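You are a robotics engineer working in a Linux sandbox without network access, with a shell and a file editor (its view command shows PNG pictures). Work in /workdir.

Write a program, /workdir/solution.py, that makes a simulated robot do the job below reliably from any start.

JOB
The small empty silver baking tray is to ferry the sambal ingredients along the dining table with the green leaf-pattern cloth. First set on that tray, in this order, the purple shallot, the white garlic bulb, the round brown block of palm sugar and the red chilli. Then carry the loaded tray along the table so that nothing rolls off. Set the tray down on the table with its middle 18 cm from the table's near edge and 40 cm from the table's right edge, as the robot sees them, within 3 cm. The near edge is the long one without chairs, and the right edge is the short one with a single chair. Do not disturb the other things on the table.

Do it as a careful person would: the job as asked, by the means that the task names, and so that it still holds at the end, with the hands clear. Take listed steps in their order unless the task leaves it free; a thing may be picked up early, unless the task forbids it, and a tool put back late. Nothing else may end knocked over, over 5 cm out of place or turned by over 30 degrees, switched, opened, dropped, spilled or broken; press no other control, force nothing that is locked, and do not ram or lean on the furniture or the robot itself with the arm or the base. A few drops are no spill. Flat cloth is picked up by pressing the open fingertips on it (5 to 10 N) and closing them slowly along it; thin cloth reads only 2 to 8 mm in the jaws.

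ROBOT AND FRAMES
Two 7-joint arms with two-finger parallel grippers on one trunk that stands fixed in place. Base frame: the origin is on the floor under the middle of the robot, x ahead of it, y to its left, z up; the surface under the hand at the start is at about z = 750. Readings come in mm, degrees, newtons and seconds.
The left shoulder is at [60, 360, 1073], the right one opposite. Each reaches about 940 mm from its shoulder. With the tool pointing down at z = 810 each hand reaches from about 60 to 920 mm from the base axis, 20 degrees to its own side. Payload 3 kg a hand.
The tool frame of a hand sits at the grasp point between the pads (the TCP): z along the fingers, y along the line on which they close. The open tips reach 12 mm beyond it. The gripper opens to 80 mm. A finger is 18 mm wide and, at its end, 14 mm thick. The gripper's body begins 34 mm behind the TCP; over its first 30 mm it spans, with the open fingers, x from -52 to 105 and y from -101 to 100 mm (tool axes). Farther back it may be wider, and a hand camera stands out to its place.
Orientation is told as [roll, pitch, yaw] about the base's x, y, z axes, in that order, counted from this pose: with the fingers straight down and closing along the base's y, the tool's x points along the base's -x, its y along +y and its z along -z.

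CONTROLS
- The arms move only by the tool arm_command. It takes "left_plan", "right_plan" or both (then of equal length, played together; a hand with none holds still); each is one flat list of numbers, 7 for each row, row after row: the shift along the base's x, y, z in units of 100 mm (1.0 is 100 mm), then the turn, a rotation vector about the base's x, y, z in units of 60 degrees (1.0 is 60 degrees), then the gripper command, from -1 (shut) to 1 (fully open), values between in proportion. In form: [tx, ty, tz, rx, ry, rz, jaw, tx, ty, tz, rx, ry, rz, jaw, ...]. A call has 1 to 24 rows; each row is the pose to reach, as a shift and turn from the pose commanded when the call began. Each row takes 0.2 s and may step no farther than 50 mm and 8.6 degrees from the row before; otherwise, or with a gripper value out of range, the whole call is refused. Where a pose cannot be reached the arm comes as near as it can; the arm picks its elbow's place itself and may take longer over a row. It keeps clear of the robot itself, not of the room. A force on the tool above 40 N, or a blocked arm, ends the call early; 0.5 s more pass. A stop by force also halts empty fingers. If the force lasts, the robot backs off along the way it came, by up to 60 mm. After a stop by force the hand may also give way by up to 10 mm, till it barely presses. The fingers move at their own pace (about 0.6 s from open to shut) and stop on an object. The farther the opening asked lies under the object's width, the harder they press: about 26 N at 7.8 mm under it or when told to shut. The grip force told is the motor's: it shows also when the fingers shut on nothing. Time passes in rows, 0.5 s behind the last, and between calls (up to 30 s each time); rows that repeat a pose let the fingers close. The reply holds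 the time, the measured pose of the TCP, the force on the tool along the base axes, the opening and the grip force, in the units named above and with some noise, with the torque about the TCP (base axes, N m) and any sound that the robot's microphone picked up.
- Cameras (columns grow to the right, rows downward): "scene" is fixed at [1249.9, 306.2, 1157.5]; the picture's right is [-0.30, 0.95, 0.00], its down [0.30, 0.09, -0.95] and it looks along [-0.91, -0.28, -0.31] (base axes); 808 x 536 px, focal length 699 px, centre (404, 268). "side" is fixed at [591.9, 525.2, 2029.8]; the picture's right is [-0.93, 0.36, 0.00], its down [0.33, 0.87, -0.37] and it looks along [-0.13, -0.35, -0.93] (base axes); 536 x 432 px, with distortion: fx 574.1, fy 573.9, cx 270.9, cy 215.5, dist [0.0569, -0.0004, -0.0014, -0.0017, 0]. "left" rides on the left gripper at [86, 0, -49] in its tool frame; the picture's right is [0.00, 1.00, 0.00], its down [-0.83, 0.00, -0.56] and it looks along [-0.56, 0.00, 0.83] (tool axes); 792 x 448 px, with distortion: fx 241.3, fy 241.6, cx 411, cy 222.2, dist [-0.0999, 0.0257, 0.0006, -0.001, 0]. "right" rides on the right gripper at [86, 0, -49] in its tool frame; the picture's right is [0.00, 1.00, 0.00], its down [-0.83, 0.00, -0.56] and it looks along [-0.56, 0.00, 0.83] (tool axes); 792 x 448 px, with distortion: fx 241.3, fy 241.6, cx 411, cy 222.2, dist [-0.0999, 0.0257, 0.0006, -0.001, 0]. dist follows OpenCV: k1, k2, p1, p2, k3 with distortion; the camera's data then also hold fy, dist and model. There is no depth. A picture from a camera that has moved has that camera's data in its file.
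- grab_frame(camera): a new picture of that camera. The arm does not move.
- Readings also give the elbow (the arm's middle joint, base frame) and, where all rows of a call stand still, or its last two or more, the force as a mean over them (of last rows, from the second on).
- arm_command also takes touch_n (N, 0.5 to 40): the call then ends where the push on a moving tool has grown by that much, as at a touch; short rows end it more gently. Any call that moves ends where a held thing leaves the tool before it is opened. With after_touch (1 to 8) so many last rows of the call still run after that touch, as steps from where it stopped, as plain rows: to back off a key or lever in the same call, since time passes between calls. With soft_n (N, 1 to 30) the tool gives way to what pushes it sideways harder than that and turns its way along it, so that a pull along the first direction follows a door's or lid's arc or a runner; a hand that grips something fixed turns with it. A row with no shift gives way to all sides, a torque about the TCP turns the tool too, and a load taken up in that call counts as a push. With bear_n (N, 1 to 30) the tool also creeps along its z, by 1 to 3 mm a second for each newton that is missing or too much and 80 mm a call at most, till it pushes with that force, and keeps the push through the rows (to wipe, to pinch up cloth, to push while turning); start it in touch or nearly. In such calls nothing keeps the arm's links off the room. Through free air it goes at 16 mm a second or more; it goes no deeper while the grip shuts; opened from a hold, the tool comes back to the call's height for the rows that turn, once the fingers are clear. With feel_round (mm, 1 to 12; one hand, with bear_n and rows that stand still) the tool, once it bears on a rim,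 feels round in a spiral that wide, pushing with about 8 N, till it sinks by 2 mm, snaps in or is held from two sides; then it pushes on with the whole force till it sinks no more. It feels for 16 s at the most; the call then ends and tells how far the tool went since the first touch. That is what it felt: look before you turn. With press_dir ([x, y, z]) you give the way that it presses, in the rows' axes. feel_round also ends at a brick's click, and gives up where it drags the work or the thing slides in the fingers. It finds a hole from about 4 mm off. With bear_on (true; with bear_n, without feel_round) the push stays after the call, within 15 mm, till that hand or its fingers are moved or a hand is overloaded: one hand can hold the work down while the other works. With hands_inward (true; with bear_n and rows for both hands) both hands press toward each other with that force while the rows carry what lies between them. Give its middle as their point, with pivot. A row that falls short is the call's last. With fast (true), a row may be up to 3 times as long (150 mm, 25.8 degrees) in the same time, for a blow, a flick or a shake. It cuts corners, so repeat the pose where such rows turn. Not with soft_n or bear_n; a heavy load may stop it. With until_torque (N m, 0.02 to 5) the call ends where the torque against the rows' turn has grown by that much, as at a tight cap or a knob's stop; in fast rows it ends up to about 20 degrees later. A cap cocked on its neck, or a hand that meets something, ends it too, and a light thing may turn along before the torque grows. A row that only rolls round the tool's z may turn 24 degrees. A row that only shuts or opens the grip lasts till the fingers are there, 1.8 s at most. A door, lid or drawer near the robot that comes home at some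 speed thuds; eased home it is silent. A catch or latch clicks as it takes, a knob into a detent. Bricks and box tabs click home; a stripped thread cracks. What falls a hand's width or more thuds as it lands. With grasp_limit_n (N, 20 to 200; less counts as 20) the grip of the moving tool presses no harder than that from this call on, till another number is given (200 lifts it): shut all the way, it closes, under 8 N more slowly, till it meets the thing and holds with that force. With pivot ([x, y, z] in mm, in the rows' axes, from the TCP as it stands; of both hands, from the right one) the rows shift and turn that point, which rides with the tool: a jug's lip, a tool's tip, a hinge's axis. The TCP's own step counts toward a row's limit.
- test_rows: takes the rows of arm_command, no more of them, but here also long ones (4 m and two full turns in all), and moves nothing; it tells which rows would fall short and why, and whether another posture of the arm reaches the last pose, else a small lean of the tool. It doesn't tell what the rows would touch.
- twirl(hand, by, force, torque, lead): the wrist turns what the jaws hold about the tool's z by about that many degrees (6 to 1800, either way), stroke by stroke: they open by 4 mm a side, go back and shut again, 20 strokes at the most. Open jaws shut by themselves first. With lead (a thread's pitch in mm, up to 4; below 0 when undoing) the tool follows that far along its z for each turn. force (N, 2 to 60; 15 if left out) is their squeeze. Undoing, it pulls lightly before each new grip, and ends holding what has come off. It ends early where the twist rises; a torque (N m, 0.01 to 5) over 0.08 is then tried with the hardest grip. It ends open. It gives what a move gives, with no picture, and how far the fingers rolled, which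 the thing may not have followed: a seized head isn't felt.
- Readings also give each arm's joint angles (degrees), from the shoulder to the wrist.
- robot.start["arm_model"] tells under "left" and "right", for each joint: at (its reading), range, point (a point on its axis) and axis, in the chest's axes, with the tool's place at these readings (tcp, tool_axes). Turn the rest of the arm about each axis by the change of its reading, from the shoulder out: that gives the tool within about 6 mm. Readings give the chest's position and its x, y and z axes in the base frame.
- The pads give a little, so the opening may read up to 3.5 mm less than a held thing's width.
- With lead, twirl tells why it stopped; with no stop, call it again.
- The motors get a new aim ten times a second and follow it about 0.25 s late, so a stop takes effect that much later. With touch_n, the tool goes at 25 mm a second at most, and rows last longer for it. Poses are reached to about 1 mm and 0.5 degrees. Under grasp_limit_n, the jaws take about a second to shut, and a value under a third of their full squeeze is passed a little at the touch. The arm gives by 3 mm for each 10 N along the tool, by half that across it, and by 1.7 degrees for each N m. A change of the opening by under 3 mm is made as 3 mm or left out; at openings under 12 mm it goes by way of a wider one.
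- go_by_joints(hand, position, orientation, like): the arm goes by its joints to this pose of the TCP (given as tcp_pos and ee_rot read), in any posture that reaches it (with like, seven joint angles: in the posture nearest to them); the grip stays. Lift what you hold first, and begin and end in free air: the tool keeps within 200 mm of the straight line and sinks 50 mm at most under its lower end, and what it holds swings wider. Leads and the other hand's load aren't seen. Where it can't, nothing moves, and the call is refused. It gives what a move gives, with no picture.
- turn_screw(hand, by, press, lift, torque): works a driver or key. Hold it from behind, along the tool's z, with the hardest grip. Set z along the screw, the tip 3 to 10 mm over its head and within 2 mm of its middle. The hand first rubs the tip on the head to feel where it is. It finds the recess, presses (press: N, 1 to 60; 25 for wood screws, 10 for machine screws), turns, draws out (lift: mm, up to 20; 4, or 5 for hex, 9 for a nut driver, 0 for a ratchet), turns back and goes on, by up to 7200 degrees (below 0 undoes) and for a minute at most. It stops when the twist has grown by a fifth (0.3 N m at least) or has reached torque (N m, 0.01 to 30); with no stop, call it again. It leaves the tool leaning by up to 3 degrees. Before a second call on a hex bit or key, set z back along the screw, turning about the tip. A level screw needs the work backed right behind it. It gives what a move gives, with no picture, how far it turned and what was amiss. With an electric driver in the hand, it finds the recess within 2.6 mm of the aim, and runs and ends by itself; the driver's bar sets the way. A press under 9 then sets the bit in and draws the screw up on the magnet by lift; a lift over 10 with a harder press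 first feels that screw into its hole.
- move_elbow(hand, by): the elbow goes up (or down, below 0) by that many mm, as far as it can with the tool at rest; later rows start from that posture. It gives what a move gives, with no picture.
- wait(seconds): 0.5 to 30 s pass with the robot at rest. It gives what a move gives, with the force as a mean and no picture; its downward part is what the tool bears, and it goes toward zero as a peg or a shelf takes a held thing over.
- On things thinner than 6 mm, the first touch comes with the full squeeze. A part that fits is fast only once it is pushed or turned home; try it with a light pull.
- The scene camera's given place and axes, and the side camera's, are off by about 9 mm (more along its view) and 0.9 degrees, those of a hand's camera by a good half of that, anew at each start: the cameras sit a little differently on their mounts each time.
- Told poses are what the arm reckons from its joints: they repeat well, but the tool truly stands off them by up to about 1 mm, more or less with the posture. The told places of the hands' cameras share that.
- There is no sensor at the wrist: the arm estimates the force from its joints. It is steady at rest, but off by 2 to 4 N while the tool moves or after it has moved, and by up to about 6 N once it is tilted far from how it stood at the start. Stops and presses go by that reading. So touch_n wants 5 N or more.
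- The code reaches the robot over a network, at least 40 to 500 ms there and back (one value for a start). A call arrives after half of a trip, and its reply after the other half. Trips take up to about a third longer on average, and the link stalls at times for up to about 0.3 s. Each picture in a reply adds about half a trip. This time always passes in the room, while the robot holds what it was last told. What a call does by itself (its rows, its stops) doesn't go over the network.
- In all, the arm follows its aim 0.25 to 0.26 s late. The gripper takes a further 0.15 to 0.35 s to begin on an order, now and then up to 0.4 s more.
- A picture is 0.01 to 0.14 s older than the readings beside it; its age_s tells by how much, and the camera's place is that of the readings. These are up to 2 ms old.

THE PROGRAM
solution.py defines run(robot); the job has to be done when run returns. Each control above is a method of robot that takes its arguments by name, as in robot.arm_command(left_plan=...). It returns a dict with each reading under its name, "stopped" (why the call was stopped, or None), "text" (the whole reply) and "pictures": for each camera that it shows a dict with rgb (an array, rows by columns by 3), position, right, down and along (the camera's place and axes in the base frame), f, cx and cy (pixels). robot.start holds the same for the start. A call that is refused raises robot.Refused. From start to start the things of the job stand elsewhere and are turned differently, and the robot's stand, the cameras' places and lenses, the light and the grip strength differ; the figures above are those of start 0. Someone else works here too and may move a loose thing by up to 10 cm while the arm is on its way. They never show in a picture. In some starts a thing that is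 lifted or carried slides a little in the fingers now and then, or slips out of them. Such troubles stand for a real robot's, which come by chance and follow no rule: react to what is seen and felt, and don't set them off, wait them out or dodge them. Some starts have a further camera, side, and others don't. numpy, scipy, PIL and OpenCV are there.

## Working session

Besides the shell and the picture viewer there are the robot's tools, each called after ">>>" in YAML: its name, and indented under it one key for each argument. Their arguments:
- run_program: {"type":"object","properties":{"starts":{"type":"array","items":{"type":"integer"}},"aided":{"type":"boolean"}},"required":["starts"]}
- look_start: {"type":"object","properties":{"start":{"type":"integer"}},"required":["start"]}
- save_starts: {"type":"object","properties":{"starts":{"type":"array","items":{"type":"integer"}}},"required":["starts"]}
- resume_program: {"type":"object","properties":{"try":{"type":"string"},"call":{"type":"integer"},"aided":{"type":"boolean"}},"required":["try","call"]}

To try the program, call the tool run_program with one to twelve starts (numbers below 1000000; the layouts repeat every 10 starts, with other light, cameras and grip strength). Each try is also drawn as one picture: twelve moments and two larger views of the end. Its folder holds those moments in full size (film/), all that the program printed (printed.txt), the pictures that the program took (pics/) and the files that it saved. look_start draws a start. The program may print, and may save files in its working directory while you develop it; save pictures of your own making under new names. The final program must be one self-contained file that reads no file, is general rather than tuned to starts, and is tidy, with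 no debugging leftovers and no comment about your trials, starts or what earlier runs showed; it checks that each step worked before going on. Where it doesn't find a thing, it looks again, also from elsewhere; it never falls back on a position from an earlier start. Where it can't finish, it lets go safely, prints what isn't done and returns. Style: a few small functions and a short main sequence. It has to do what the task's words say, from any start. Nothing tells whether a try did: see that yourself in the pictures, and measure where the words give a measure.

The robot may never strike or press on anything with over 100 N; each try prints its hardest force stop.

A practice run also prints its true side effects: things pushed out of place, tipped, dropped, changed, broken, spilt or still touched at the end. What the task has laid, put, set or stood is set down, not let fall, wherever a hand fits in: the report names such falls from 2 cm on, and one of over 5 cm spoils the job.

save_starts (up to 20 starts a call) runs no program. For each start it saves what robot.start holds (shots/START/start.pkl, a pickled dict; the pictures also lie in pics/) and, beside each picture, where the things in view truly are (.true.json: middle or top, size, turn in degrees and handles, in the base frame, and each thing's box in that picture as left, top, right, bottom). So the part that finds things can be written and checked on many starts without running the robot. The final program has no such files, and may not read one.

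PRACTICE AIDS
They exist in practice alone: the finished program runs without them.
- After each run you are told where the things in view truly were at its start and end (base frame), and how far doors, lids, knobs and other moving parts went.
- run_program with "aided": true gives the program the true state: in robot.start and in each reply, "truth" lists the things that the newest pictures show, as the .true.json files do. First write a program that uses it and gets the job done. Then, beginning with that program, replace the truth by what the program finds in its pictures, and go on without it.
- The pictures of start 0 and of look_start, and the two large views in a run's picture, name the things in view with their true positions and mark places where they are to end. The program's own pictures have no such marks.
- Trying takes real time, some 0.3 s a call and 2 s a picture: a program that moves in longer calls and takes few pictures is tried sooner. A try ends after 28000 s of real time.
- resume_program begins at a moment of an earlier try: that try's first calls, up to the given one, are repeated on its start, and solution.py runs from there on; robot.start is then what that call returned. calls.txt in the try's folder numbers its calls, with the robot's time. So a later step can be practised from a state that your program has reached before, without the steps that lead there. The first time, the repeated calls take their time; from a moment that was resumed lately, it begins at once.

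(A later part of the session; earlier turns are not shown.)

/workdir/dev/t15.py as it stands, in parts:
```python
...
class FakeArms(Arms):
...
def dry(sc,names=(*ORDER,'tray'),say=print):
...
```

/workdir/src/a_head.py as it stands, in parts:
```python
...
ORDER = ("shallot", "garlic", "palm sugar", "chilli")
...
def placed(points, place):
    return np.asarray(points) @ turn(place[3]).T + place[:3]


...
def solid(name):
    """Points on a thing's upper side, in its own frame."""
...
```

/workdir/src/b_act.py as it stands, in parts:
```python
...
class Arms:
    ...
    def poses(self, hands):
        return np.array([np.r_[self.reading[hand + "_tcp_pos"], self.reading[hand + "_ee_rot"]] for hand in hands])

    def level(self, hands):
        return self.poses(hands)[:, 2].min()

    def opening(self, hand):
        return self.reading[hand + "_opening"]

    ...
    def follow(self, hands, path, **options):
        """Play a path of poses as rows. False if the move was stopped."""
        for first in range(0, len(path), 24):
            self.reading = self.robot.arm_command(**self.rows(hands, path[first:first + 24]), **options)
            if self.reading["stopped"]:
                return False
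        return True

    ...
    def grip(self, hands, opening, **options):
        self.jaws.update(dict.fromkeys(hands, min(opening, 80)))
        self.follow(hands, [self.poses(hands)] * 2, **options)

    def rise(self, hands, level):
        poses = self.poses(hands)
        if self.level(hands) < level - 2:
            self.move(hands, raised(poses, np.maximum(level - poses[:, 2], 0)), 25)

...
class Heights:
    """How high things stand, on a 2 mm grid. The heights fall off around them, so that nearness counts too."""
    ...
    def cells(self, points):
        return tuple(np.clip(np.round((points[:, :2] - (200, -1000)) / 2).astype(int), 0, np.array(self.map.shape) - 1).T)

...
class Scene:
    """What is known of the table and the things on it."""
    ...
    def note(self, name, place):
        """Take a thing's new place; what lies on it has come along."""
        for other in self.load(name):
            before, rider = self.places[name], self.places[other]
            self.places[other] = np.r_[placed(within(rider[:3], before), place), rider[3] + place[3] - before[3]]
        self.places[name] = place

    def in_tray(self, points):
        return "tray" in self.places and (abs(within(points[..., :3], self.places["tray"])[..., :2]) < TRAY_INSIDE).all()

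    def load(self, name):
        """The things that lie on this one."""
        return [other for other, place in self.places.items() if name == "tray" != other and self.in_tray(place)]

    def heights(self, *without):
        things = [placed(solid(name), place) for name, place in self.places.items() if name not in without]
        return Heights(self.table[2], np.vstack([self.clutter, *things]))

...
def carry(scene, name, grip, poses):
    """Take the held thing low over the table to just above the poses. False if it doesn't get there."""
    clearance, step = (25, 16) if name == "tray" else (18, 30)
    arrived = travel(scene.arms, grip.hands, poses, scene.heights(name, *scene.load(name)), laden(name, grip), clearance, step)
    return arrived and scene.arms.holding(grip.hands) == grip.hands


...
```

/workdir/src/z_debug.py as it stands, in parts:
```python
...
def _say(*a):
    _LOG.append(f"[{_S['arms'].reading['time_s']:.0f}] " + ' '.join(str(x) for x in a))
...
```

```bash
cd /workdir && grep -v -e 'TRUTH [sgp]' -e 'TRUTH chi' runs/012_start43/log.txt | cut -c1-190 | head -40
```

```text
[180]   locate tray #0+12 True [538.7 119.9 749.7  90.2] q [0.34, 0.17, 0.65] err [ 1.7 -0.1] 
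[180]   locate shallot #0+12 True [587.9 134.8 753.7   0. ] q [0.2, 0.24, 0.8] err [ 0.9 -0.2] 
[180]   locate garlic #0+12 True [493.9 141.4 753.7   0. ] q [0.2, 0.2, 0.66, 0.08, 0.11, 0.66] err [-0.1  0.4] 
[180]   locate palm sugar #0+12 True [539.4  98.9 753.7   0. ] q [0.11, 0.12, 0.53] err [-0.6  0.9] 
[180]   locate chilli #0+12 True [543.9 181.8 753.7 180.2] q [0.16, 0.61] err [11.9  1.8] 
[180] PLAN tray 3.7 (('left', 'right'), ((98, 48, 18.0), (-98, -48, 18.0)), 0, -90) [490.5 217.8 767.7   0.    0.    0.2 587.   22.1 767.7   0.    0.    0.2] [ 559.5 -131.4  767.7    0.     
[201]   locate tray #12+2 True [537.9 120.3 749.7  90.2] q [0.82] err [0.9 0.3] 
[209]    lower left -0.2 touch [[-0.7, 0.2, 2.2], [-1.0, 0.9, 1.3]]
[210]      . left [489.5, 217.3, 770.3] [0.1, -0.1, -0.2] open 3.8 F [-0.5, -0.6, 1.7] grip 24.6 
[210]      . right [585.9, 22.0, 770.4] [0.1, 0.0, 0.1] open 3.8 F [-0.8, 2.0, -0.2] grip 24.4 
[211] TAKE tray True
[211]    TRUTH cake tin [537.0, 119.0, 761.0] -> [604.0, -222.0, 774.0] tilt 2
[211]      . left [557.8, -124.1, 793.7] [0.2, 0.3, 0.1] open 3.6 F [0.9, -1.4, -0.6] grip 23.8 
[211]      . right [655.1, -319.2, 791.5] [0.2, -0.2, 0.1] open 3.6 F [-2.4, 3.2, -1.2] grip 23.8 
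[217]    TRUTH cake tin [604.0, -222.0, 774.0] -> [606.0, -229.0, 774.0] tilt 2
[217]      . left [558.9, -131.4, 792.7] [-0.3, 0.0, 0.2] open 3.6 F [-0.9, -1.5, -0.2] grip 24.1 
[217]      . right [656.3, -327.0, 793.2] [-0.2, 0.1, 0.1] open 3.6 F [-1.0, 4.2, -1.9] grip 24.3 
[218]    TRUTH cake tin [606.0, -229.0, 774.0] -> [606.0, -229.0, 763.0] tilt 1
[218]      . left [559.6, -131.2, 780.2] [-0.5, -0.6, -0.1] open 3.6 F [-0.9, -1.0, 1.0] grip 23.7 touch
[218]      . right [656.8, -326.7, 782.3] [-0.2, -0.1, 0.1] open 3.6 F [-1.6, 3.0, 1.6] grip 24.0 touch
[221]      . left [559.7, -131.3, 779.0] [-0.4, -0.3, 0.0] open 3.6 F [-1.6, -1.7, 1.1] grip 23.8 touch
[221]      . right [656.8, -326.9, 781.8] [-0.1, 0.2, 0.0] open 3.6 F [-0.1, 2.5, 1.1] grip 24.1 touch
[222]    lower left 11.3 touch [[-1.6, -1.7, 1.1], [-0.1, 2.5, 1.1]]
[222] BRING tray True
[226]   locate tray #14+2 True [ 606.5 -230.   749.7   89.9] q [0.79] err [0.5 0. ] 
[251]   locate tray #16+12 True [ 606.7 -230.3  749.7   89.5] q [0.61] err [ 0.7 -0.3] 
[251]   locate shallot #16+12 True [ 656.4 -214.7  753.7   -0.7] q [0.72] err [0.4 0.3] 
[251]   locate garlic #16+12 True [ 563.5 -208.2  753.7   -0.7] q [0.68] err [0.5 0.8] 
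[251]   locate palm sugar #16+12 True [ 609.5 -253.   753.7   -1. ] q [0.48, 0.12, 0.12, 0.48] err [0.5 0. ] 
[251]   locate chilli #16+12 True [ 612.9 -169.1  753.7  179.7] q [0.61] err [10.9  0.9] 
[262] END table [ 427.8 -629.2  749.7    0. ] goal [ 607.8 -229.2  749.7]
```

View /workdir/runs/012_start43/film.png

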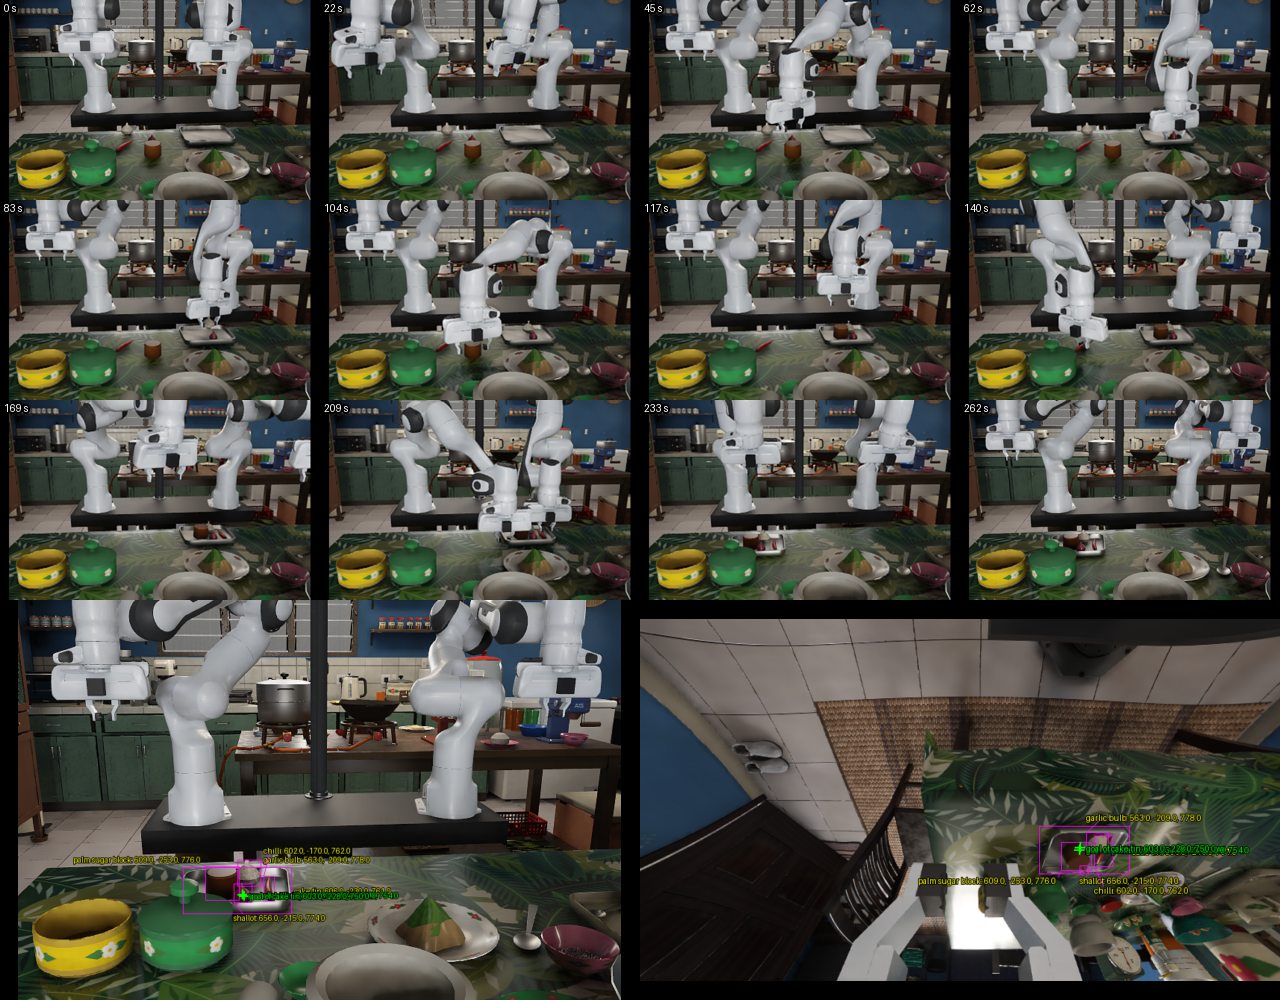

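```bash
cd /workdir && sed -i 's/(25, 16) if name == "tray"/(30, 16) if name == "tray"/' src/b_act.py && cat src/a_head.py src/b_act.py > dev/sol.py && cat > dev/t16.py <<'EOF'
import sys; sys.path.insert(0,'dev')
from t15 import *
cv2.setNumThreads(1)
for seed in range(int(sys.argv[1]),int(sys.argv[2])):
    rng=np.random.default_rng(seed)
    sc=Scene(FakeArms()); sc.table,sc.clutter,P=pickle.load(open(f'dev/scene{seed%10}.pkl','rb')); top=sc.table[2]; near=sc.table[0]
    for n in ('tray',*ORDER):
        H=sc.heights() if sc.places else Heights(top,sc.clutter)
        while True:
            p=np.r_[near+rng.uniform(70,140),rng.uniform(100,380),top,90] if n=='tray' else np.r_[rng.uniform(near+50,near+350),rng.uniform(-350,220),top,rng.uniform(0,360)]
            pts=placed(solid(n),p); ring=np.vstack([pts+d for d in 18*np.array([[1,0,0],[-1,0,0],[0,1,0],[0,-1,0]])])
            if H.map[H.cells(ring)].max()<top+1 and not sc.in_tray(p) and np.hypot(*(p[:2]-[60,np.sign(p[1])*360]))<810: break
        sc.places[n]=p
    start=dict(sc.places); L=[]; w=dry(sc,say=lambda *a:L.append(' '.join(map(str,a))))
    print(seed,round(float(w)),sum(' h ' in l for l in L),flush=True)
    for l in L:
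        import re
        o=[int(x) for x in re.findall(r' o (-?\d+)',l)]
        if not o or max(o)>5 or ('tray' in l and "'left', 'right'" not in l): print('     ',l[:170],flush=True)
EOF
(python3 dev/t16.py 0 80 > dev/rand.txt 2>&1 &)
cat > src/y_faults.py <<'EOF'


# ---- fault injection (practice only)
_rng = None
_prepare0, _carry0 = prepare, carry
_done = set()
def prepare(scene, name):
    global _rng
    if _rng is None: _rng = np.random.default_rng(int(abs(scene.table.sum()) * 1000) % 100000)
    if ('m', name) not in _done and _rng.random() < 0.4:
        _done.add(('m', name)); who = name if _rng.random() < 0.6 else 'tray'
        a, d = _rng.uniform(0, 7), _rng.uniform(25, 100)
        scene.note(who, scene.places[who] + [d * np.cos(a), d * np.sin(a), 0, _rng.uniform(-10, 10)]); _say('FAULT False belief', who, round(d))
    return _prepare0(scene, name)
def carry(scene, name, grip, poses):
    if ('s', name) in _done or _rng.random() > 0.55: return _carry0(scene, name, grip, poses)
    _done.add(('s', name)); arms = scene.arms; follow = arms.follow
    def part(hands, path, **k):
        n = max(2, int(len(path) * _rng.uniform(0.2, 1.1))); follow(hands, path[:n], **k)
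        h = (hands[_rng.integers(len(hands))],); _say('FAULT False slip', name, h, arms.poses(h))
        arms.follow = follow; arms.grip(h, arms.opening(h[0]) + 25); arms.rise(hands, arms.level(hands) + (0 if name == 'tray' else 25)); arms.grip(h, 0)
    arms.follow = part
    return _carry0(scene, name, grip, poses)
EOF
cat > build.sh <<'EOF'
#!/bin/sh
cd /workdir
case "$1" in
debug) cat src/a_head.py src/b_act.py src/z_debug.py > solution.py;;
faults) cat src/a_head.py src/b_act.py src/z_debug.py src/y_faults.py > solution.py;;
*) cat src/a_head.py src/b_act.py > solution.py;;
esac
python3 -m py_compile solution.py && wc -l solution.py; rm -rf __pycache__
EOF
./build.sh faults
```

```text
872 solution.py
```

>>> run_program:
  starts: [50,51,52,54,55,58]
  aided: true

```text
start 50: the program ran to its end; ended at 319 s after 167 calls; force stops 1, the hardest at 40 N; side effects: none; picture: runs/013_start50/film.png
truly, at the start (base frame, mm): shallot middle [540.0, -33.0, 770.0], turned -61.0 degrees; cake tin top [493.0, 358.0, 754.0], turned -90.0 degrees; garlic bulb middle [655.0, -44.0, 774.0], turned 148.0 degrees; palm sugar block middle [573.0, 110.0, 772.0], turned 137.0 degrees; chilli middle [478.0, -249.0, 758.0], turned 11.0 degrees; cake tin middle [493.0, 358.0, 761.0], turned -90.0 degrees; dining table top [850.0, 72.0, 750.0], turned -90.0 degrees; tea spoon middle [745.0, 410.0, 756.0], turned -65.0 degrees; table spoon middle [780.0, 250.0, 752.0], turned -30.0 degrees; tiffin lid middle [800.0, -290.0, 833.0], turned -90.0 degrees; nasi lemak packet middle [801.0, 79.0, 773.0]; tea spoon middle [745.0, 520.0, 756.0], turned -65.0 degrees; melamine plate middle [800.0, 80.0, 761.0], turned -90.0 degrees; tiffin tin middle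 [800.0, -290.0, 780.0], turned -90.0 degrees; coffee cup middle [856.0, 440.0, 789.0], turned 180.0 degrees; sugar bowl middle [900.0, 260.0, 771.0], turned -90.0 degrees
truly, at the end (base frame, mm): shallot middle [654.0, -229.0, 774.0], turned -71.0 degrees; cake tin top [605.0, -231.0, 754.0], turned -85.0 degrees; garlic bulb middle [561.0, -225.0, 778.0], turned 148.0 degrees; palm sugar block middle [610.0, -264.0, 776.0], turned 60.0 degrees; chilli middle [619.0, -179.0, 762.0], turned 12.0 degrees; cake tin middle [605.0, -231.0, 761.0], turned -85.0 degrees; dining table top [850.0, 72.0, 750.0], turned -90.0 degrees

start 51: the program ran to its end; ended at 396 s after 285 calls; force stops 0; side effects: none; picture: runs/013_start51/film.png
truly, at the start (base frame, mm): shallot middle [601.0, 106.0, 770.0], turned -159.0 degrees; cake tin top [471.0, 142.0, 754.0], turned -90.0 degrees; garlic bulb middle [500.0, -170.0, 774.0], turned -32.0 degrees; palm sugar block middle [603.0, -18.0, 772.0], turned -17.0 degrees; chilli middle [435.0, -85.0, 758.0], turned 17.0 degrees; cake tin middle [471.0, 142.0, 761.0], turned -90.0 degrees; dining table top [800.0, 73.0, 750.0], turned -90.0 degrees; table spoon middle [730.0, 250.0, 752.0], turned -30.0 degrees; nasi lemak packet middle [751.0, 79.0, 773.0]; tiffin lid middle [750.0, -290.0, 833.0], turned -90.0 degrees; melamine plate middle [750.0, 80.0, 761.0], turned -90.0 degrees; tea spoon middle [695.0, 410.0, 756.0], turned -65.0 degrees; sugar bowl middle [850.0, 260.0, 771.0], turned -90.0 degrees; tiffin tin middle [750.0, -290.0, 780.0], turned -90.0 degrees; tiffin tin middle [750.0, -435.0, 780.0], turned -90.0 degrees; coffee cup middle [806.0, 440.0, 789.0], turned 180.0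 degrees
truly, at the end (base frame, mm): shallot middle [605.0, -233.0, 774.0], turned -160.0 degrees; cake tin top [557.0, -227.0, 754.0], turned -90.0 degrees; garlic bulb middle [513.0, -216.0, 778.0], turned -31.0 degrees; palm sugar block middle [553.0, -257.0, 776.0], turned -13.0 degrees; chilli middle [568.0, -174.0, 762.0], turned 5.0 degrees; cake tin middle [557.0, -227.0, 761.0], turned -90.0 degrees; dining table top [800.0, 73.0, 750.0], turned -90.0 degrees

start 52: the program ran to its end; ended at 302 s after 180 calls; force stops 0; side effects: garlic on the floor; cake tin was dropped, not set down; picture: runs/013_start52/film.png
truly, at the start (base frame, mm): shallot middle [525.0, 3.0, 770.0], turned -77.0 degrees; cake tin top [578.0, 142.0, 754.0], turned -90.0 degrees; garlic bulb middle [589.0, -8.0, 774.0], turned -180.0 degrees; palm sugar block middle [828.0, -133.0, 772.0], turned 153.0 degrees; chilli middle [665.0, -220.0, 758.0], turned 70.0 degrees; cake tin middle [578.0, 142.0, 761.0], turned -90.0 degrees; dining table top [900.0, 72.0, 750.0], turned -90.0 degrees; table spoon middle [830.0, 250.0, 752.0], turned -30.0 degrees; tea spoon middle [795.0, 410.0, 756.0], turned -65.0 degrees; nasi lemak packet middle [851.0, 79.0, 773.0]; melamine plate middle [850.0, 80.0, 761.0], turned -90.0 degrees; sugar bowl middle [950.0, 260.0, 771.0], turned -90.0 degrees; coffee cup middle [906.0, 440.0, 789.0], turned 180.0 degrees; tea spoon middle [795.0, 520.0, 756.0], turned -65.0 degrees; tiffin lid middle [850.0, -290.0, 833.0], turned -90.0 degrees
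truly, at the end (base frame, mm): shallot middle [580.0, 242.0, 765.0], turned -136.0 degrees; cake tin top [208.0, 598.0, 4.0], turned 122.0 degrees; garlic bulb middle [-154.0, 292.0, 17.0], turned -174.0 degrees; palm sugar block middle [828.0, -133.0, 772.0], turned 153.0 degrees; chilli middle [665.0, -220.0, 758.0], turned 70.0 degrees; cake tin middle [208.0, 598.0, 11.0], turned 122.0 degrees; dining table top [900.0, 72.0, 750.0], turned -90.0 degrees
Not done, as the tray can't be found. Not in place: palm sugar, chilli, tray.

start 54: the program ran to its end; ended at 303 s after 178 calls; force stops 0; side effects: none; picture: runs/013_start54/film.png
truly, at the start (base frame, mm): shallot middle [521.0, -78.0, 770.0], turned 93.0 degrees; cake tin top [504.0, 293.0, 754.0], turned -90.0 degrees; garlic bulb middle [600.0, -312.0, 774.0], turned 120.0 degrees; palm sugar block middle [520.0, -178.0, 772.0], turned 67.0 degrees; chilli middle [635.0, -88.0, 758.0], turned 50.0 degrees; cake tin middle [504.0, 293.0, 761.0], turned -90.0 degrees; dining table top [850.0, 23.0, 750.0], turned -90.0 degrees; nasi lemak packet middle [801.0, 29.0, 773.0]; melamine plate middle [800.0, 30.0, 761.0], turned -90.0 degrees; table spoon middle [780.0, 200.0, 752.0], turned -30.0 degrees; tea spoon middle [745.0, 360.0, 756.0], turned -65.0 degrees; tiffin lid middle [800.0, -340.0, 833.0], turned -90.0 degrees; sugar bowl middle [900.0, 210.0, 771.0], turned -90.0 degrees; tiffin tin middle [800.0, -340.0, 780.0], turned -90.0 degrees; sauce dish middle [910.0, -60.0, 761.0], turned -90.0 degrees; tiffin tin middle [800.0, -485.0, 780.0], turned -90.0 degrees
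truly, at the end (base frame, mm): shallot middle [655.0, -275.0, 774.0], turned 79.0 degrees; cake tin top [605.0, -280.0, 754.0], turned -90.0 degrees; garlic bulb middle [564.0, -268.0, 778.0], turned 120.0 degrees; palm sugar block middle [609.0, -312.0, 776.0], turned 68.0 degrees; chilli middle [617.0, -226.0, 762.0], turned 5.0 degrees; cake tin middle [605.0, -280.0, 761.0], turned -90.0 degrees; dining table top [850.0, 23.0, 750.0], turned -90.0 degrees

start 55: the program ran to its end; ended at 420 s after 260 calls; force stops 0; side effects: none; picture: runs/013_start55/film.png
truly, at the start (base frame, mm): shallot middle [572.0, 29.0, 770.0], turned -78.0 degrees; cake tin top [489.0, 323.0, 754.0], turned -90.0 degrees; garlic bulb middle [513.0, -338.0, 774.0], turned -138.0 degrees; palm sugar block middle [600.0, 151.0, 772.0], turned -163.0 degrees; chilli middle [654.0, -25.0, 758.0], turned -83.0 degrees; cake tin middle [489.0, 323.0, 761.0], turned -90.0 degrees; dining table top [850.0, 22.0, 750.0], turned -90.0 degrees; tiffin lid middle [800.0, -340.0, 833.0], turned -90.0 degrees; table spoon middle [780.0, 200.0, 752.0], turned -30.0 degrees; tea spoon middle [745.0, 360.0, 756.0], turned -65.0 degrees; tiffin tin middle [800.0, -340.0, 780.0], turned -90.0 degrees; nasi lemak packet middle [801.0, 29.0, 773.0]; melamine plate middle [800.0, 30.0, 761.0], turned -90.0 degrees; tea spoon middle [745.0, 470.0, 756.0], turned -65.0 degrees; coffee cup middle [856.0, 390.0, 789.0], turned 180.0 degrees; sugar bowl middle [900.0, 210.0, 771.0], turned -90.0 degrees
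truly, at the end (base frame, mm): shallot middle [658.0, -268.0, 774.0], turned -98.0 degrees; cake tin top [609.0, -276.0, 754.0], turned -89.0 degrees; garlic bulb middle [565.0, -262.0, 778.0], turned -144.0 degrees; palm sugar block middle [599.0, -306.0, 776.0], turned -180.0 degrees; chilli middle [616.0, -221.0, 762.0], turned 8.0 degrees; cake tin middle [609.0, -276.0, 761.0], turned -89.0 degrees; dining table top [850.0, 22.0, 750.0], turned -90.0 degrees

start 58: the program ran to its end; ended at 467 s after 317 calls; force stops 0; side effects: none; picture: runs/013_start58/film.png
truly, at the start (base frame, mm): shallot middle [440.0, -167.0, 770.0], turned -11.0 degrees; cake tin top [509.0, 172.0, 754.0], turned -90.0 degrees; garlic bulb middle [505.0, -168.0, 774.0], turned 9.0 degrees; palm sugar block middle [623.0, -83.0, 772.0], turned 177.0 degrees; chilli middle [497.0, -303.0, 758.0], turned 91.0 degrees; cake tin middle [509.0, 172.0, 761.0], turned -90.0 degrees; dining table top [800.0, 73.0, 750.0], turned -90.0 degrees; nasi lemak packet middle [751.0, 79.0, 773.0]; melamine plate middle [750.0, 80.0, 761.0], turned -90.0 degrees; tiffin lid middle [750.0, -290.0, 833.0], turned -90.0 degrees; table spoon middle [730.0, 250.0, 752.0], turned -30.0 degrees; tiffin tin middle [750.0, -290.0, 780.0], turned -90.0 degrees; tiffin tin middle [750.0, -435.0, 780.0], turned -90.0 degrees; sugar bowl middle [850.0, 260.0, 771.0], turned -90.0 degrees; tea spoon middle [695.0, 410.0, 756.0], turned -65.0 degrees; sauce dish middle [860.0, -10.0, 761.0], turned -90.0 degrees
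truly, at the end (base frame, mm): shallot middle [549.0, 125.0, 767.0], turned -168.0 degrees; cake tin top [500.0, 160.0, 754.0], turned -84.0 degrees; garlic bulb middle [446.0, 144.0, 770.0], turned -98.0 degrees; palm sugar block middle [500.0, 120.0, 776.0], turned 176.0 degrees; chilli middle [501.0, 214.0, 762.0], turned -1.0 degrees; cake tin middle [500.0, 160.0, 761.0], turned -84.0 degrees; dining table top [800.0, 73.0, 750.0], turned -90.0 degrees
Not done, as the garlic can't be found. Not in place: tray.
```

```bash
cd /workdir && ls && cat src/a_head.py
```

```text
build.sh
dev
pics
runs
shots
solution.py
src
start0
"""Set the sambal ingredients on the baking tray, in order, and carry the tray to its place.

Lengths are in mm and angles in degrees, in the base frame.
A thing's place is [x, y, z of its foot, yaw]. A tool's pose is [x, y, z, roll, pitch, yaw];
"hands" names one hand or both, and "poses" holds a row for each of them.
"""
from collections import namedtuple
from functools import lru_cache
from itertools import combinations, product, repeat

import cv2
import numpy as np
from scipy.ndimage import maximum_filter1d
from scipy.optimize import least_squares, minimize
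from scipy.spatial.transform import Rotation

HANDS = ("left", "right")
SHOULDERS = {"left": np.array([60, 360, 1073]), "right": np.array([60, -360, 1073])}
YAW_RANGES = {"left": (-135, 60), "right": (-60, 135)}
PARKED = {"left": [290, 520, 1050, 0, 0, 0], "right": [290, -520, 1050, 0, 0, 0]}
# The poses of the left and right hand from which the cameras look the table over.
OUTLOOKS = np.array([[[560, 240, 1030, 0, 25, 0], [560, -240, 1030, 0, 25, 0]],
                     [[600, 440, 1030, 0, 15, -40], [600, -20, 1030, 0, 15, -40]],
                     [[770, 400, 1030, 0, 10, 0], [720, -70, 1030, 0, 10, 20]],
                     [[770, 230, 1030, 0, 10, 0], [770, -250, 1030, 0, 10, 0]],
                     [[720, 40, 1030, 0, 10, -20], [770, -440, 1030, 0, 10, 0]],
                     [[600, 20, 1030, 0, 15, 40], [600, -460, 1030, 0, 15, 40]]], float)
NOMINAL_TOP, HOVER = 750.0, 140.0

ORDER = ("shallot", "garlic", "palm sugar", "chilli")
GOAL, GOAL_SLACK = (180, 400), 12  # from the table's near and right edges
TRAY_INSIDE, TRAY_FLOOR = np.array([96, 76]), 4
# Spots on the tray, toward its right end and its far side, that leave room for the fingers.
SPOTS = {"shallot": (-5, 48), "garlic": (-12, -44), "palm sugar": (32, 3), "chilli": (-52, 0)}
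ATTEMPTS = 30


class Unfinished(Exception):
    """The job can't go on."""


# ---------------------------------------------------------------- geometry

def ramp(value, low, high):
    return np.clip((value - low) / (high - low), 0, 1)


def turn(yaw):
    c, s = np.cos(np.radians(yaw)), np.sin(np.radians(yaw))
    return np.array([[c, -s, 0], [s, c, 0], [0, 0, 1]])


def wrap(angle, period=360):
    return (angle + period / 2) % period - period / 2


def placed(points, place):
    return np.asarray(points) @ turn(place[3]).T + place[:3]


def within(points, place):
    return (np.asarray(points) - place[:3]) @ turn(place[3])


def agree(place, other, slack):
    """Whether two places or poses differ by less than so many mm and degrees, half turns aside."""
    return np.linalg.norm(place[:2] - other[:2]) < slack and abs(wrap(place[-1] - other[-1], 180)) < slack


def raised(poses, by):
    return poses + np.multiply.outer(by, [0, 0, 1, 0, 0, 0])


@lru_cache(1000)
def attitude(*angles):
    return Rotation.from_euler("xyz", angles, degrees=True).as_matrix() * [-1, 1, -1]


def tool_axes(pose):
    return attitude(*pose[3:])


def grid(low, high, z, cell):
    x, y = np.meshgrid(np.arange(low[0], high[0], cell), np.arange(low[1], high[1], cell), indexing="ij")
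    return np.dstack([x, y, np.full(x.shape, z)])


def rings(*radius_and_middle):
    """Points on level circles, each given as (radius, x, y, z)."""
    circle = np.array([turn(a)[:, 0] for a in range(0, 360, 15)])
    return np.vstack([radius * circle + middle for radius, *middle in radius_and_middle])


def bulb(radius, height):
    return rings(*[(radius * np.sin(a), 0, 0, height / 2 * (1 - np.cos(a))) for a in np.linspace(0.3, 2.84, 9)])


def gripper_boxes(opening):
    """Finger tips, finger shanks, body, fittings and camera as (low, high) corners in the tool's frame."""
    gap = opening / 2
    fingers = [[(-half, side * gap, -60), (half, side * (gap + thick), end)]
               for side in (-1, 1) for half, thick, end in ((9, 14, 12), (10, 20, -8), (11, 27, -17))]
    body = [[(-32, -102, -250), (32, 102, -34)], [(-52, -22, -250), (105, 22, -34)]]
    return np.sort(np.array(fingers + body, float), axis=1)


@lru_cache(None)
def underside(opening):
    """Points on the gripper's lower faces, in the tool's frame."""
    return np.array([(x, y, high[2]) for low, high in gripper_boxes(opening)
                     for x, y in product(*[np.linspace(low[i], high[i], int((high - low)[i] / 6) + 2) for i in (0, 1)])])


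# ---------------------------------------------------------------- the things

# outline: points whose hull shows in a picture.  profile: its heights at so many mm inside its edge.
# colour: how well a pixel's log red/green, log blue/green and relative brightness suit it.
# period: the turn after which it looks the same.  hold, width: the height at which the pads take it, and its thickness there.
# sure: the quality from which a fit is believed.
Thing = namedtuple("Thing", "outline profile colour period hold width sure")
ROUND = 1
THINGS = {
    "shallot": Thing(bulb(15.5, 31), {0: 20, 10: 32, 12: 40},
                     lambda r, b, _: ramp(r, .15, .4) * ramp(r, 1.45, 1.2) * ramp(b, -.22, -.08), ROUND, 16, 32, .42),
    "garlic": Thing(bulb(24.5, 34), {0: 22, 10: 33, 18: 36, 20: 48},
                    lambda r, b, light: ramp(r + b, -.25, -.1) * ramp(r, .35, .25) * ramp(light, .3, .9), ROUND, 19, 50, .29),
    "palm sugar": Thing(rings((30, 0, 0, 0), (29, 0, 0, 30), (27, 0, 0, 44)), {0: 45},
                        lambda r, b, _: ramp(r, .12, .35) * ramp(r, 1.15, .95) * ramp(b, -.15, -.3), ROUND, 28, 60, .35),
    "chilli": Thing(rings((7, -35, 0, 8), (7.5, -15, 0, 8), (6, 15, 0, 8), (4, 38, 0, 7), (1.2, 61, 0, 6)), {0: 16},
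                    lambda r, b, _: ramp(r, .3, .9) * ramp(b, .06, -.02) * ramp(b, -.6, -.45), 360, 14.5, 14, .32),
    "tray": Thing(rings(*product([16], (-83, 83), (-63, 63), [21.5]), *product([14], (-83, 83), (-60, 60), [0])), {4: 22, 5: TRAY_FLOOR},
                  lambda r, b, _: ramp(r + b, -.22, -.06) * ramp(abs(r - b), .4, .25), 180, 18, 4, .4),
}
# On the silver tray the garlic stands out only by being brighter and warmer.
ON_TRAY = {"garlic": THINGS["garlic"]._replace(colour=lambda r, b, light: (
    ramp(r + b, -.3, -.15) * ramp(r, .42, .3) * np.log(np.clip(light, .2, 1.5) / .2) * 2 * ramp(r - b, -.1, .6)))}


@lru_cache(None)
def solid(name):
    """Points on a thing's upper side, in its own frame."""
    thing, points = THINGS[name], grid((-100, -100), (101, 101), 0.0, 2).reshape(-1, 3)
    hull = cv2.convexHull(thing.outline[:, :2].astype(np.float32))
    depth = np.array([cv2.pointPolygonTest(hull, (x, y), True) for x, y, _ in points])
    points[:, 2] = np.interp(depth, list(thing.profile), list(thing.profile.values()))
    return points[depth > -0.5]


def cloth_colour(r, b, _):
    return ramp(r + b, -.1, -.25) * ramp(r, .25, .15)


# ---------------------------------------------------------------- seeing

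class View:
    """A picture of a hand's camera and the geometry to read it. Blinds are boxes in the tool's frame that block the sight."""

    def __init__(self, picture, hand, pose, blinds, mount, table):
        self.rgb, self.hand, self.pose, self.blinds = picture["rgb"], hand, pose, blinds
        self.told = np.array(picture["position"]), np.column_stack([picture[k] for k in ("right", "down", "along")])
        self.focal = np.array([picture["f"], picture.get("fy", picture["f"])])
        self.centre = np.array([picture["cx"], picture["cy"]])
        self.dist = picture.get("dist", np.zeros(5))
        self.log = np.log(cv2.GaussianBlur(self.rgb.astype(np.float32), (0, 0), 0.7) + 6)
        self.table, self.shades = table, {}
        self.remount(mount)

    def mounted(self, mount):
        """The camera's place and axes when it sits off its told place by a shift and a turn."""
        position, axes = self.told
        return position + axes @ mount[:3], axes @ Rotation.from_rotvec(mount[3:], degrees=True).as_matrix()

    def remount(self, mount):
        self.position, self.axes = self.mounted(mount)
        self.free = np.ones(self.rgb.shape[:2], np.float32)
        for low, high in self.blinds:
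            box = np.array(list(product(*np.linspace(np.maximum(low - 4, [-99, -80, -48]), np.minimum(high + 4, 80), 4).T)))
            pixels = self.project(self.pose[:3] + box @ tool_axes(self.pose).T)
            cv2.fillConvexPoly(self.free, cv2.convexHull(pixels.astype(np.int32)), 0)

    def project(self, points):
        seen = (points - self.position) @ self.axes
        x, y = (np.clip(seen[..., i] / np.maximum(seen[..., 2], 1e-3), -4, 4) for i in (0, 1))
        k1, k2, p1, p2, k3 = self.dist
        r = x * x + y * y
        bent = [x * k + 2 * p1 * x * y + p2 * (r + 2 * x * x), y * k + p1 * (r + 2 * y * y) + 2 * p2 * x * y]
        return (np.stack(bent, -1) * self.focal + self.centre).astype(np.float32)

    def sample(self, image, points):
        """The image's values at a 2-D array of points, and their weight: steep, unhidden sight of the table counts most."""
        pixels, sight = self.project(points), points - self.position
        steep = ramp(np.hypot(sight[..., 0], sight[..., 1]) / np.maximum(-sight[..., 2], 170), 2.0, 0.9) ** 2
        if self.table is not None:
            behind = self.position + sight * (self.table[2] - self.position[2]) / sight[..., 2:]
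            steep *= within(behind, self.table)[..., :2].min(-1) > 0
        return (cv2.remap(image, pixels, None, cv2.INTER_LINEAR),
                cv2.remap(self.free, pixels, None, cv2.INTER_NEAREST) * steep.astype(np.float32))

    def shade(self, colour):
        """How well each pixel suits a colour rule, from 0 to 1."""
        if colour not in self.shades:
            r, b = self.log[..., 0] - self.log[..., 1], self.log[..., 2] - self.log[..., 1]
            light = np.exp(self.log[..., 1])
            cloth = cloth_colour(r, b, None) * self.free > 0.5
            usual = np.percentile(light[cloth], 70) if cloth.any() else light.mean()
            self.shades[colour] = colour(r, b, light / (2.6 * usual)).astype(np.float32)
        return self.shades[colour]


def mosaic(views, colour, points):
    values, weights = np.array([view.sample(view.shade(colour), points) for view in views]).swapaxes(0, 1)
    return (values * weights).sum(0) / (weights.sum(0) + 0.02)


def cloth_features(view):
    """Features of the pattern on the table: their rough places, sight lines and descriptors."""
    points = grid((330, -750), (1000, 750), NOMINAL_TOP, 1.5)
    grey, weight = view.sample(view.log.mean(-1), points)
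    keys, descriptors = cv2.SIFT_create(1500, contrastThreshold=0.02).detectAndCompute(
        (255 * ramp(grey, 2.5, 5.3)).astype(np.uint8), cv2.erode((weight > 0.4).astype(np.uint8), np.ones((15, 15))))
    spots = points[0, 0] + 1.5 * np.array([[key.pt[1], key.pt[0], 0] for key in keys]).reshape(-1, 3)
    return spots, (spots - view.position) @ view.axes, descriptors


def calibrate(views):
    """Both cameras' true mounts and the table's height, at which the cloth's pattern agrees in all views."""
    features, pairs = [cloth_features(view) for view in views], []
    for (i, a), (j, b) in combinations([f for f in enumerate(features) if len(f[1][0]) > 1], 2):
        for best, second in cv2.BFMatcher().knnMatch(a[2], b[2], k=2):
            m, n = best.queryIdx, best.trainIdx
            if best.distance < 0.7 * second.distance and np.linalg.norm(a[0][m] - b[0][n]) < 60:
                pairs.append([[i, *a[1][m]], [j, *b[1][n]]])
    if len(pairs) < 200:
        raise Unfinished("the table's cloth isn't in sight")
    index, sight = np.array(pairs)[..., 0].astype(int), np.array(pairs)[..., 1:]

    def misfit(x):
        positions, axes = map(np.array, zip(*[v.mounted(x[:6] if v.hand == "left" else x[6:12]) for v in views]))
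        rays = np.einsum("npij,npj->npi", axes[index], sight)
        spots = positions[index] + rays * ((x[12] - positions[index, 2]) / rays[..., 2])[..., None]
        return (spots[:, 0, :2] - spots[:, 1, :2]).ravel()

    x = np.r_[np.zeros(12), NOMINAL_TOP]
    for scale in (4, 1):
        x = least_squares(misfit, x, loss="cauchy", f_scale=scale).x
    return {"left": x[:6], "right": x[6:12]}, x[12]


def find_table(views, top):
    """The place of the table's near right corner: where the cloth ends most sharply."""
    def edge(axis, yaw, across):
        steps = np.arange(*((250, 650) if axis == 0 else (-900, -350)), 1.5)
        points = np.zeros((len(steps), len(across), 3))
        points[..., axis], points[..., 1 - axis] = steps[:, None], across
        cloth = mosaic(views, cloth_colour, placed(points, [0, 0, top, yaw])).mean(1)
        rise = np.convolve(cloth, np.r_[1:7, -6:0] / 21, "valid")
        return rise.max(), steps[rise.argmax()] + 5.5 * 1.5

    (sharpness, near), yaw = max((edge(0, yaw, np.arange(-450, 450, 15)), yaw) for yaw in np.arange(-15, 15.1, 0.5))
    side_sharpness, right = edge(1, yaw, np.arange(near + 60, near + 280, 4))
    if min(sharpness, side_sharpness) < 0.2:
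        raise Unfinished("the table's edges aren't in sight")
    return np.r_[turn(yaw) @ [near, right, top], yaw]


def relief(views, table):
    """Points on top of whatever stands on the table: at each spot, the height at which the views agree best."""
    ground, heights = placed(grid((15, 15), (560, 1300), 0, 4), table), np.arange(0, 150, 5)

    def stack(height):
        colours, weights = zip(*[view.sample(view.log, ground + [0, 0, height]) for view in views])
        colours, weights = np.array(colours) - casts, np.array(weights)[..., None]
        total = weights.sum(0) + 1e-6
        return colours - (colours * weights).sum(0) / total, weights, total - (weights ** 2).sum(0) / total

    casts, costs = np.zeros((len(views), 1, 1, 3), np.float32), []
    for cast, offset, weight in zip(casts, *stack(0)[:2]):
        cast += (offset * weight).sum((0, 1)) / (weight.sum() + 1e-6)
    for height in heights:
        offsets, weights, count = stack(height)
        spread = (np.minimum(abs(offsets).mean(-1, keepdims=True), 0.3) * weights).sum(0)
        costs.append(cv2.GaussianBlur((spread + 0.03 * (height > 0)) / (count + 0.1), (0, 0), 1.8) + 0.02 * (height > 0) + 0.0002 * height)
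    rise = cv2.medianBlur(heights[np.argmin(costs, 0)].astype(np.uint8), 5)
    return (ground + rise[..., None] * [0, 0, 1])[rise > 10]


def fit_quality(views, thing, place, band=1):
    """How much more the thing's colour shows just inside its outline than just outside, from -1 to 1."""
    points, across = placed(thing.outline, place), band * np.array([-4.5, -2.5, -1, 1, 2.5, 4.5])
    level, total, count = points[:, 2].mean(), 0, 0
    for view in views:
        sight = points - view.position
        flat = view.position + sight * (level - view.position[2]) / sight[:, 2:]
        hull = flat[cv2.convexHull(flat[:, :2].astype(np.float32), returnPoints=False).ravel()]
        hull = np.vstack([hull, hull[0]])
        run = np.r_[0, np.linalg.norm(np.diff(hull, axis=0), axis=1).cumsum()]
        line = np.column_stack([np.interp(np.linspace(0, run[-1], 90, endpoint=False), run, c) for c in hull.T])
        outward = (np.roll(line, -1, 0) - np.roll(line, 1, 0)) @ turn(90)
        outward /= np.linalg.norm(outward, axis=1, keepdims=True)
        values, weights = view.sample(view.shade(thing.colour), line[:, None] + across[:, None] * outward[:, None])
        total += (values[:, :3].mean(1) - values[:, 3:].mean(1)) @ weights.min(1)
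        count += weights.min(1).mean()
    return total / 90 / max(count, 0.45)


def likely_places(views, thing, ground):
    """The best few matches of the thing's plan shape on a level 2 mm grid, within the arms' range."""
    shade = mosaic(views, thing.colour, ground + [0, 0, thing.outline[:, 2].mean()])
    half, yaws, matches = int(abs(thing.outline).max() * 0.65) + 8, range(0, thing.period, 6), []
    for yaw in yaws:
        shape = np.zeros((2 * half + 1, 2 * half + 1), np.uint8)
        corners = np.round((thing.outline @ turn(yaw).T)[:, 1::-1] / 2 + half).astype(np.int32)
        cv2.fillConvexPoly(shape, cv2.convexHull(corners), 1)
        inside, around = shape - cv2.erode(shape, np.ones((21, 21))), cv2.dilate(shape, np.ones((11, 11))) - shape
        matches.append(cv2.filter2D(shade, -1, inside / inside.sum() - around / around.sum()))
    match = np.max(matches, 0) * np.any([np.linalg.norm(ground - shoulder, axis=-1) < 960 for shoulder in SHOULDERS.values()], 0)
    peaks = np.argwhere((match == cv2.dilate(match, np.ones((15, 15)))) & (match > 0.15))
    peaks = sorted(map(tuple, peaks), key=match.__getitem__)[-3:]
    return [np.r_[ground[peak], yaws[np.argmax([m[peak] for m in matches])]] for peak in peaks]


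def refine(views, thing, place):
    """The best fitting place near the given one, and the quality of the fit."""
    free = np.eye(4)[[0, 1] if thing.period == ROUND else [0, 1, 3]]
    for band in (2.5, 1):
        best = minimize(lambda x: -fit_quality(views, thing, place + x @ free, band), np.zeros(len(free)), method="Nelder-Mead",
                        options=dict(initial_simplex=3 * band * np.eye(len(free) + 1, len(free), -1), xatol=0.3, fatol=0.002))
        place = place + best.x @ free
    return place, -best.fun
```

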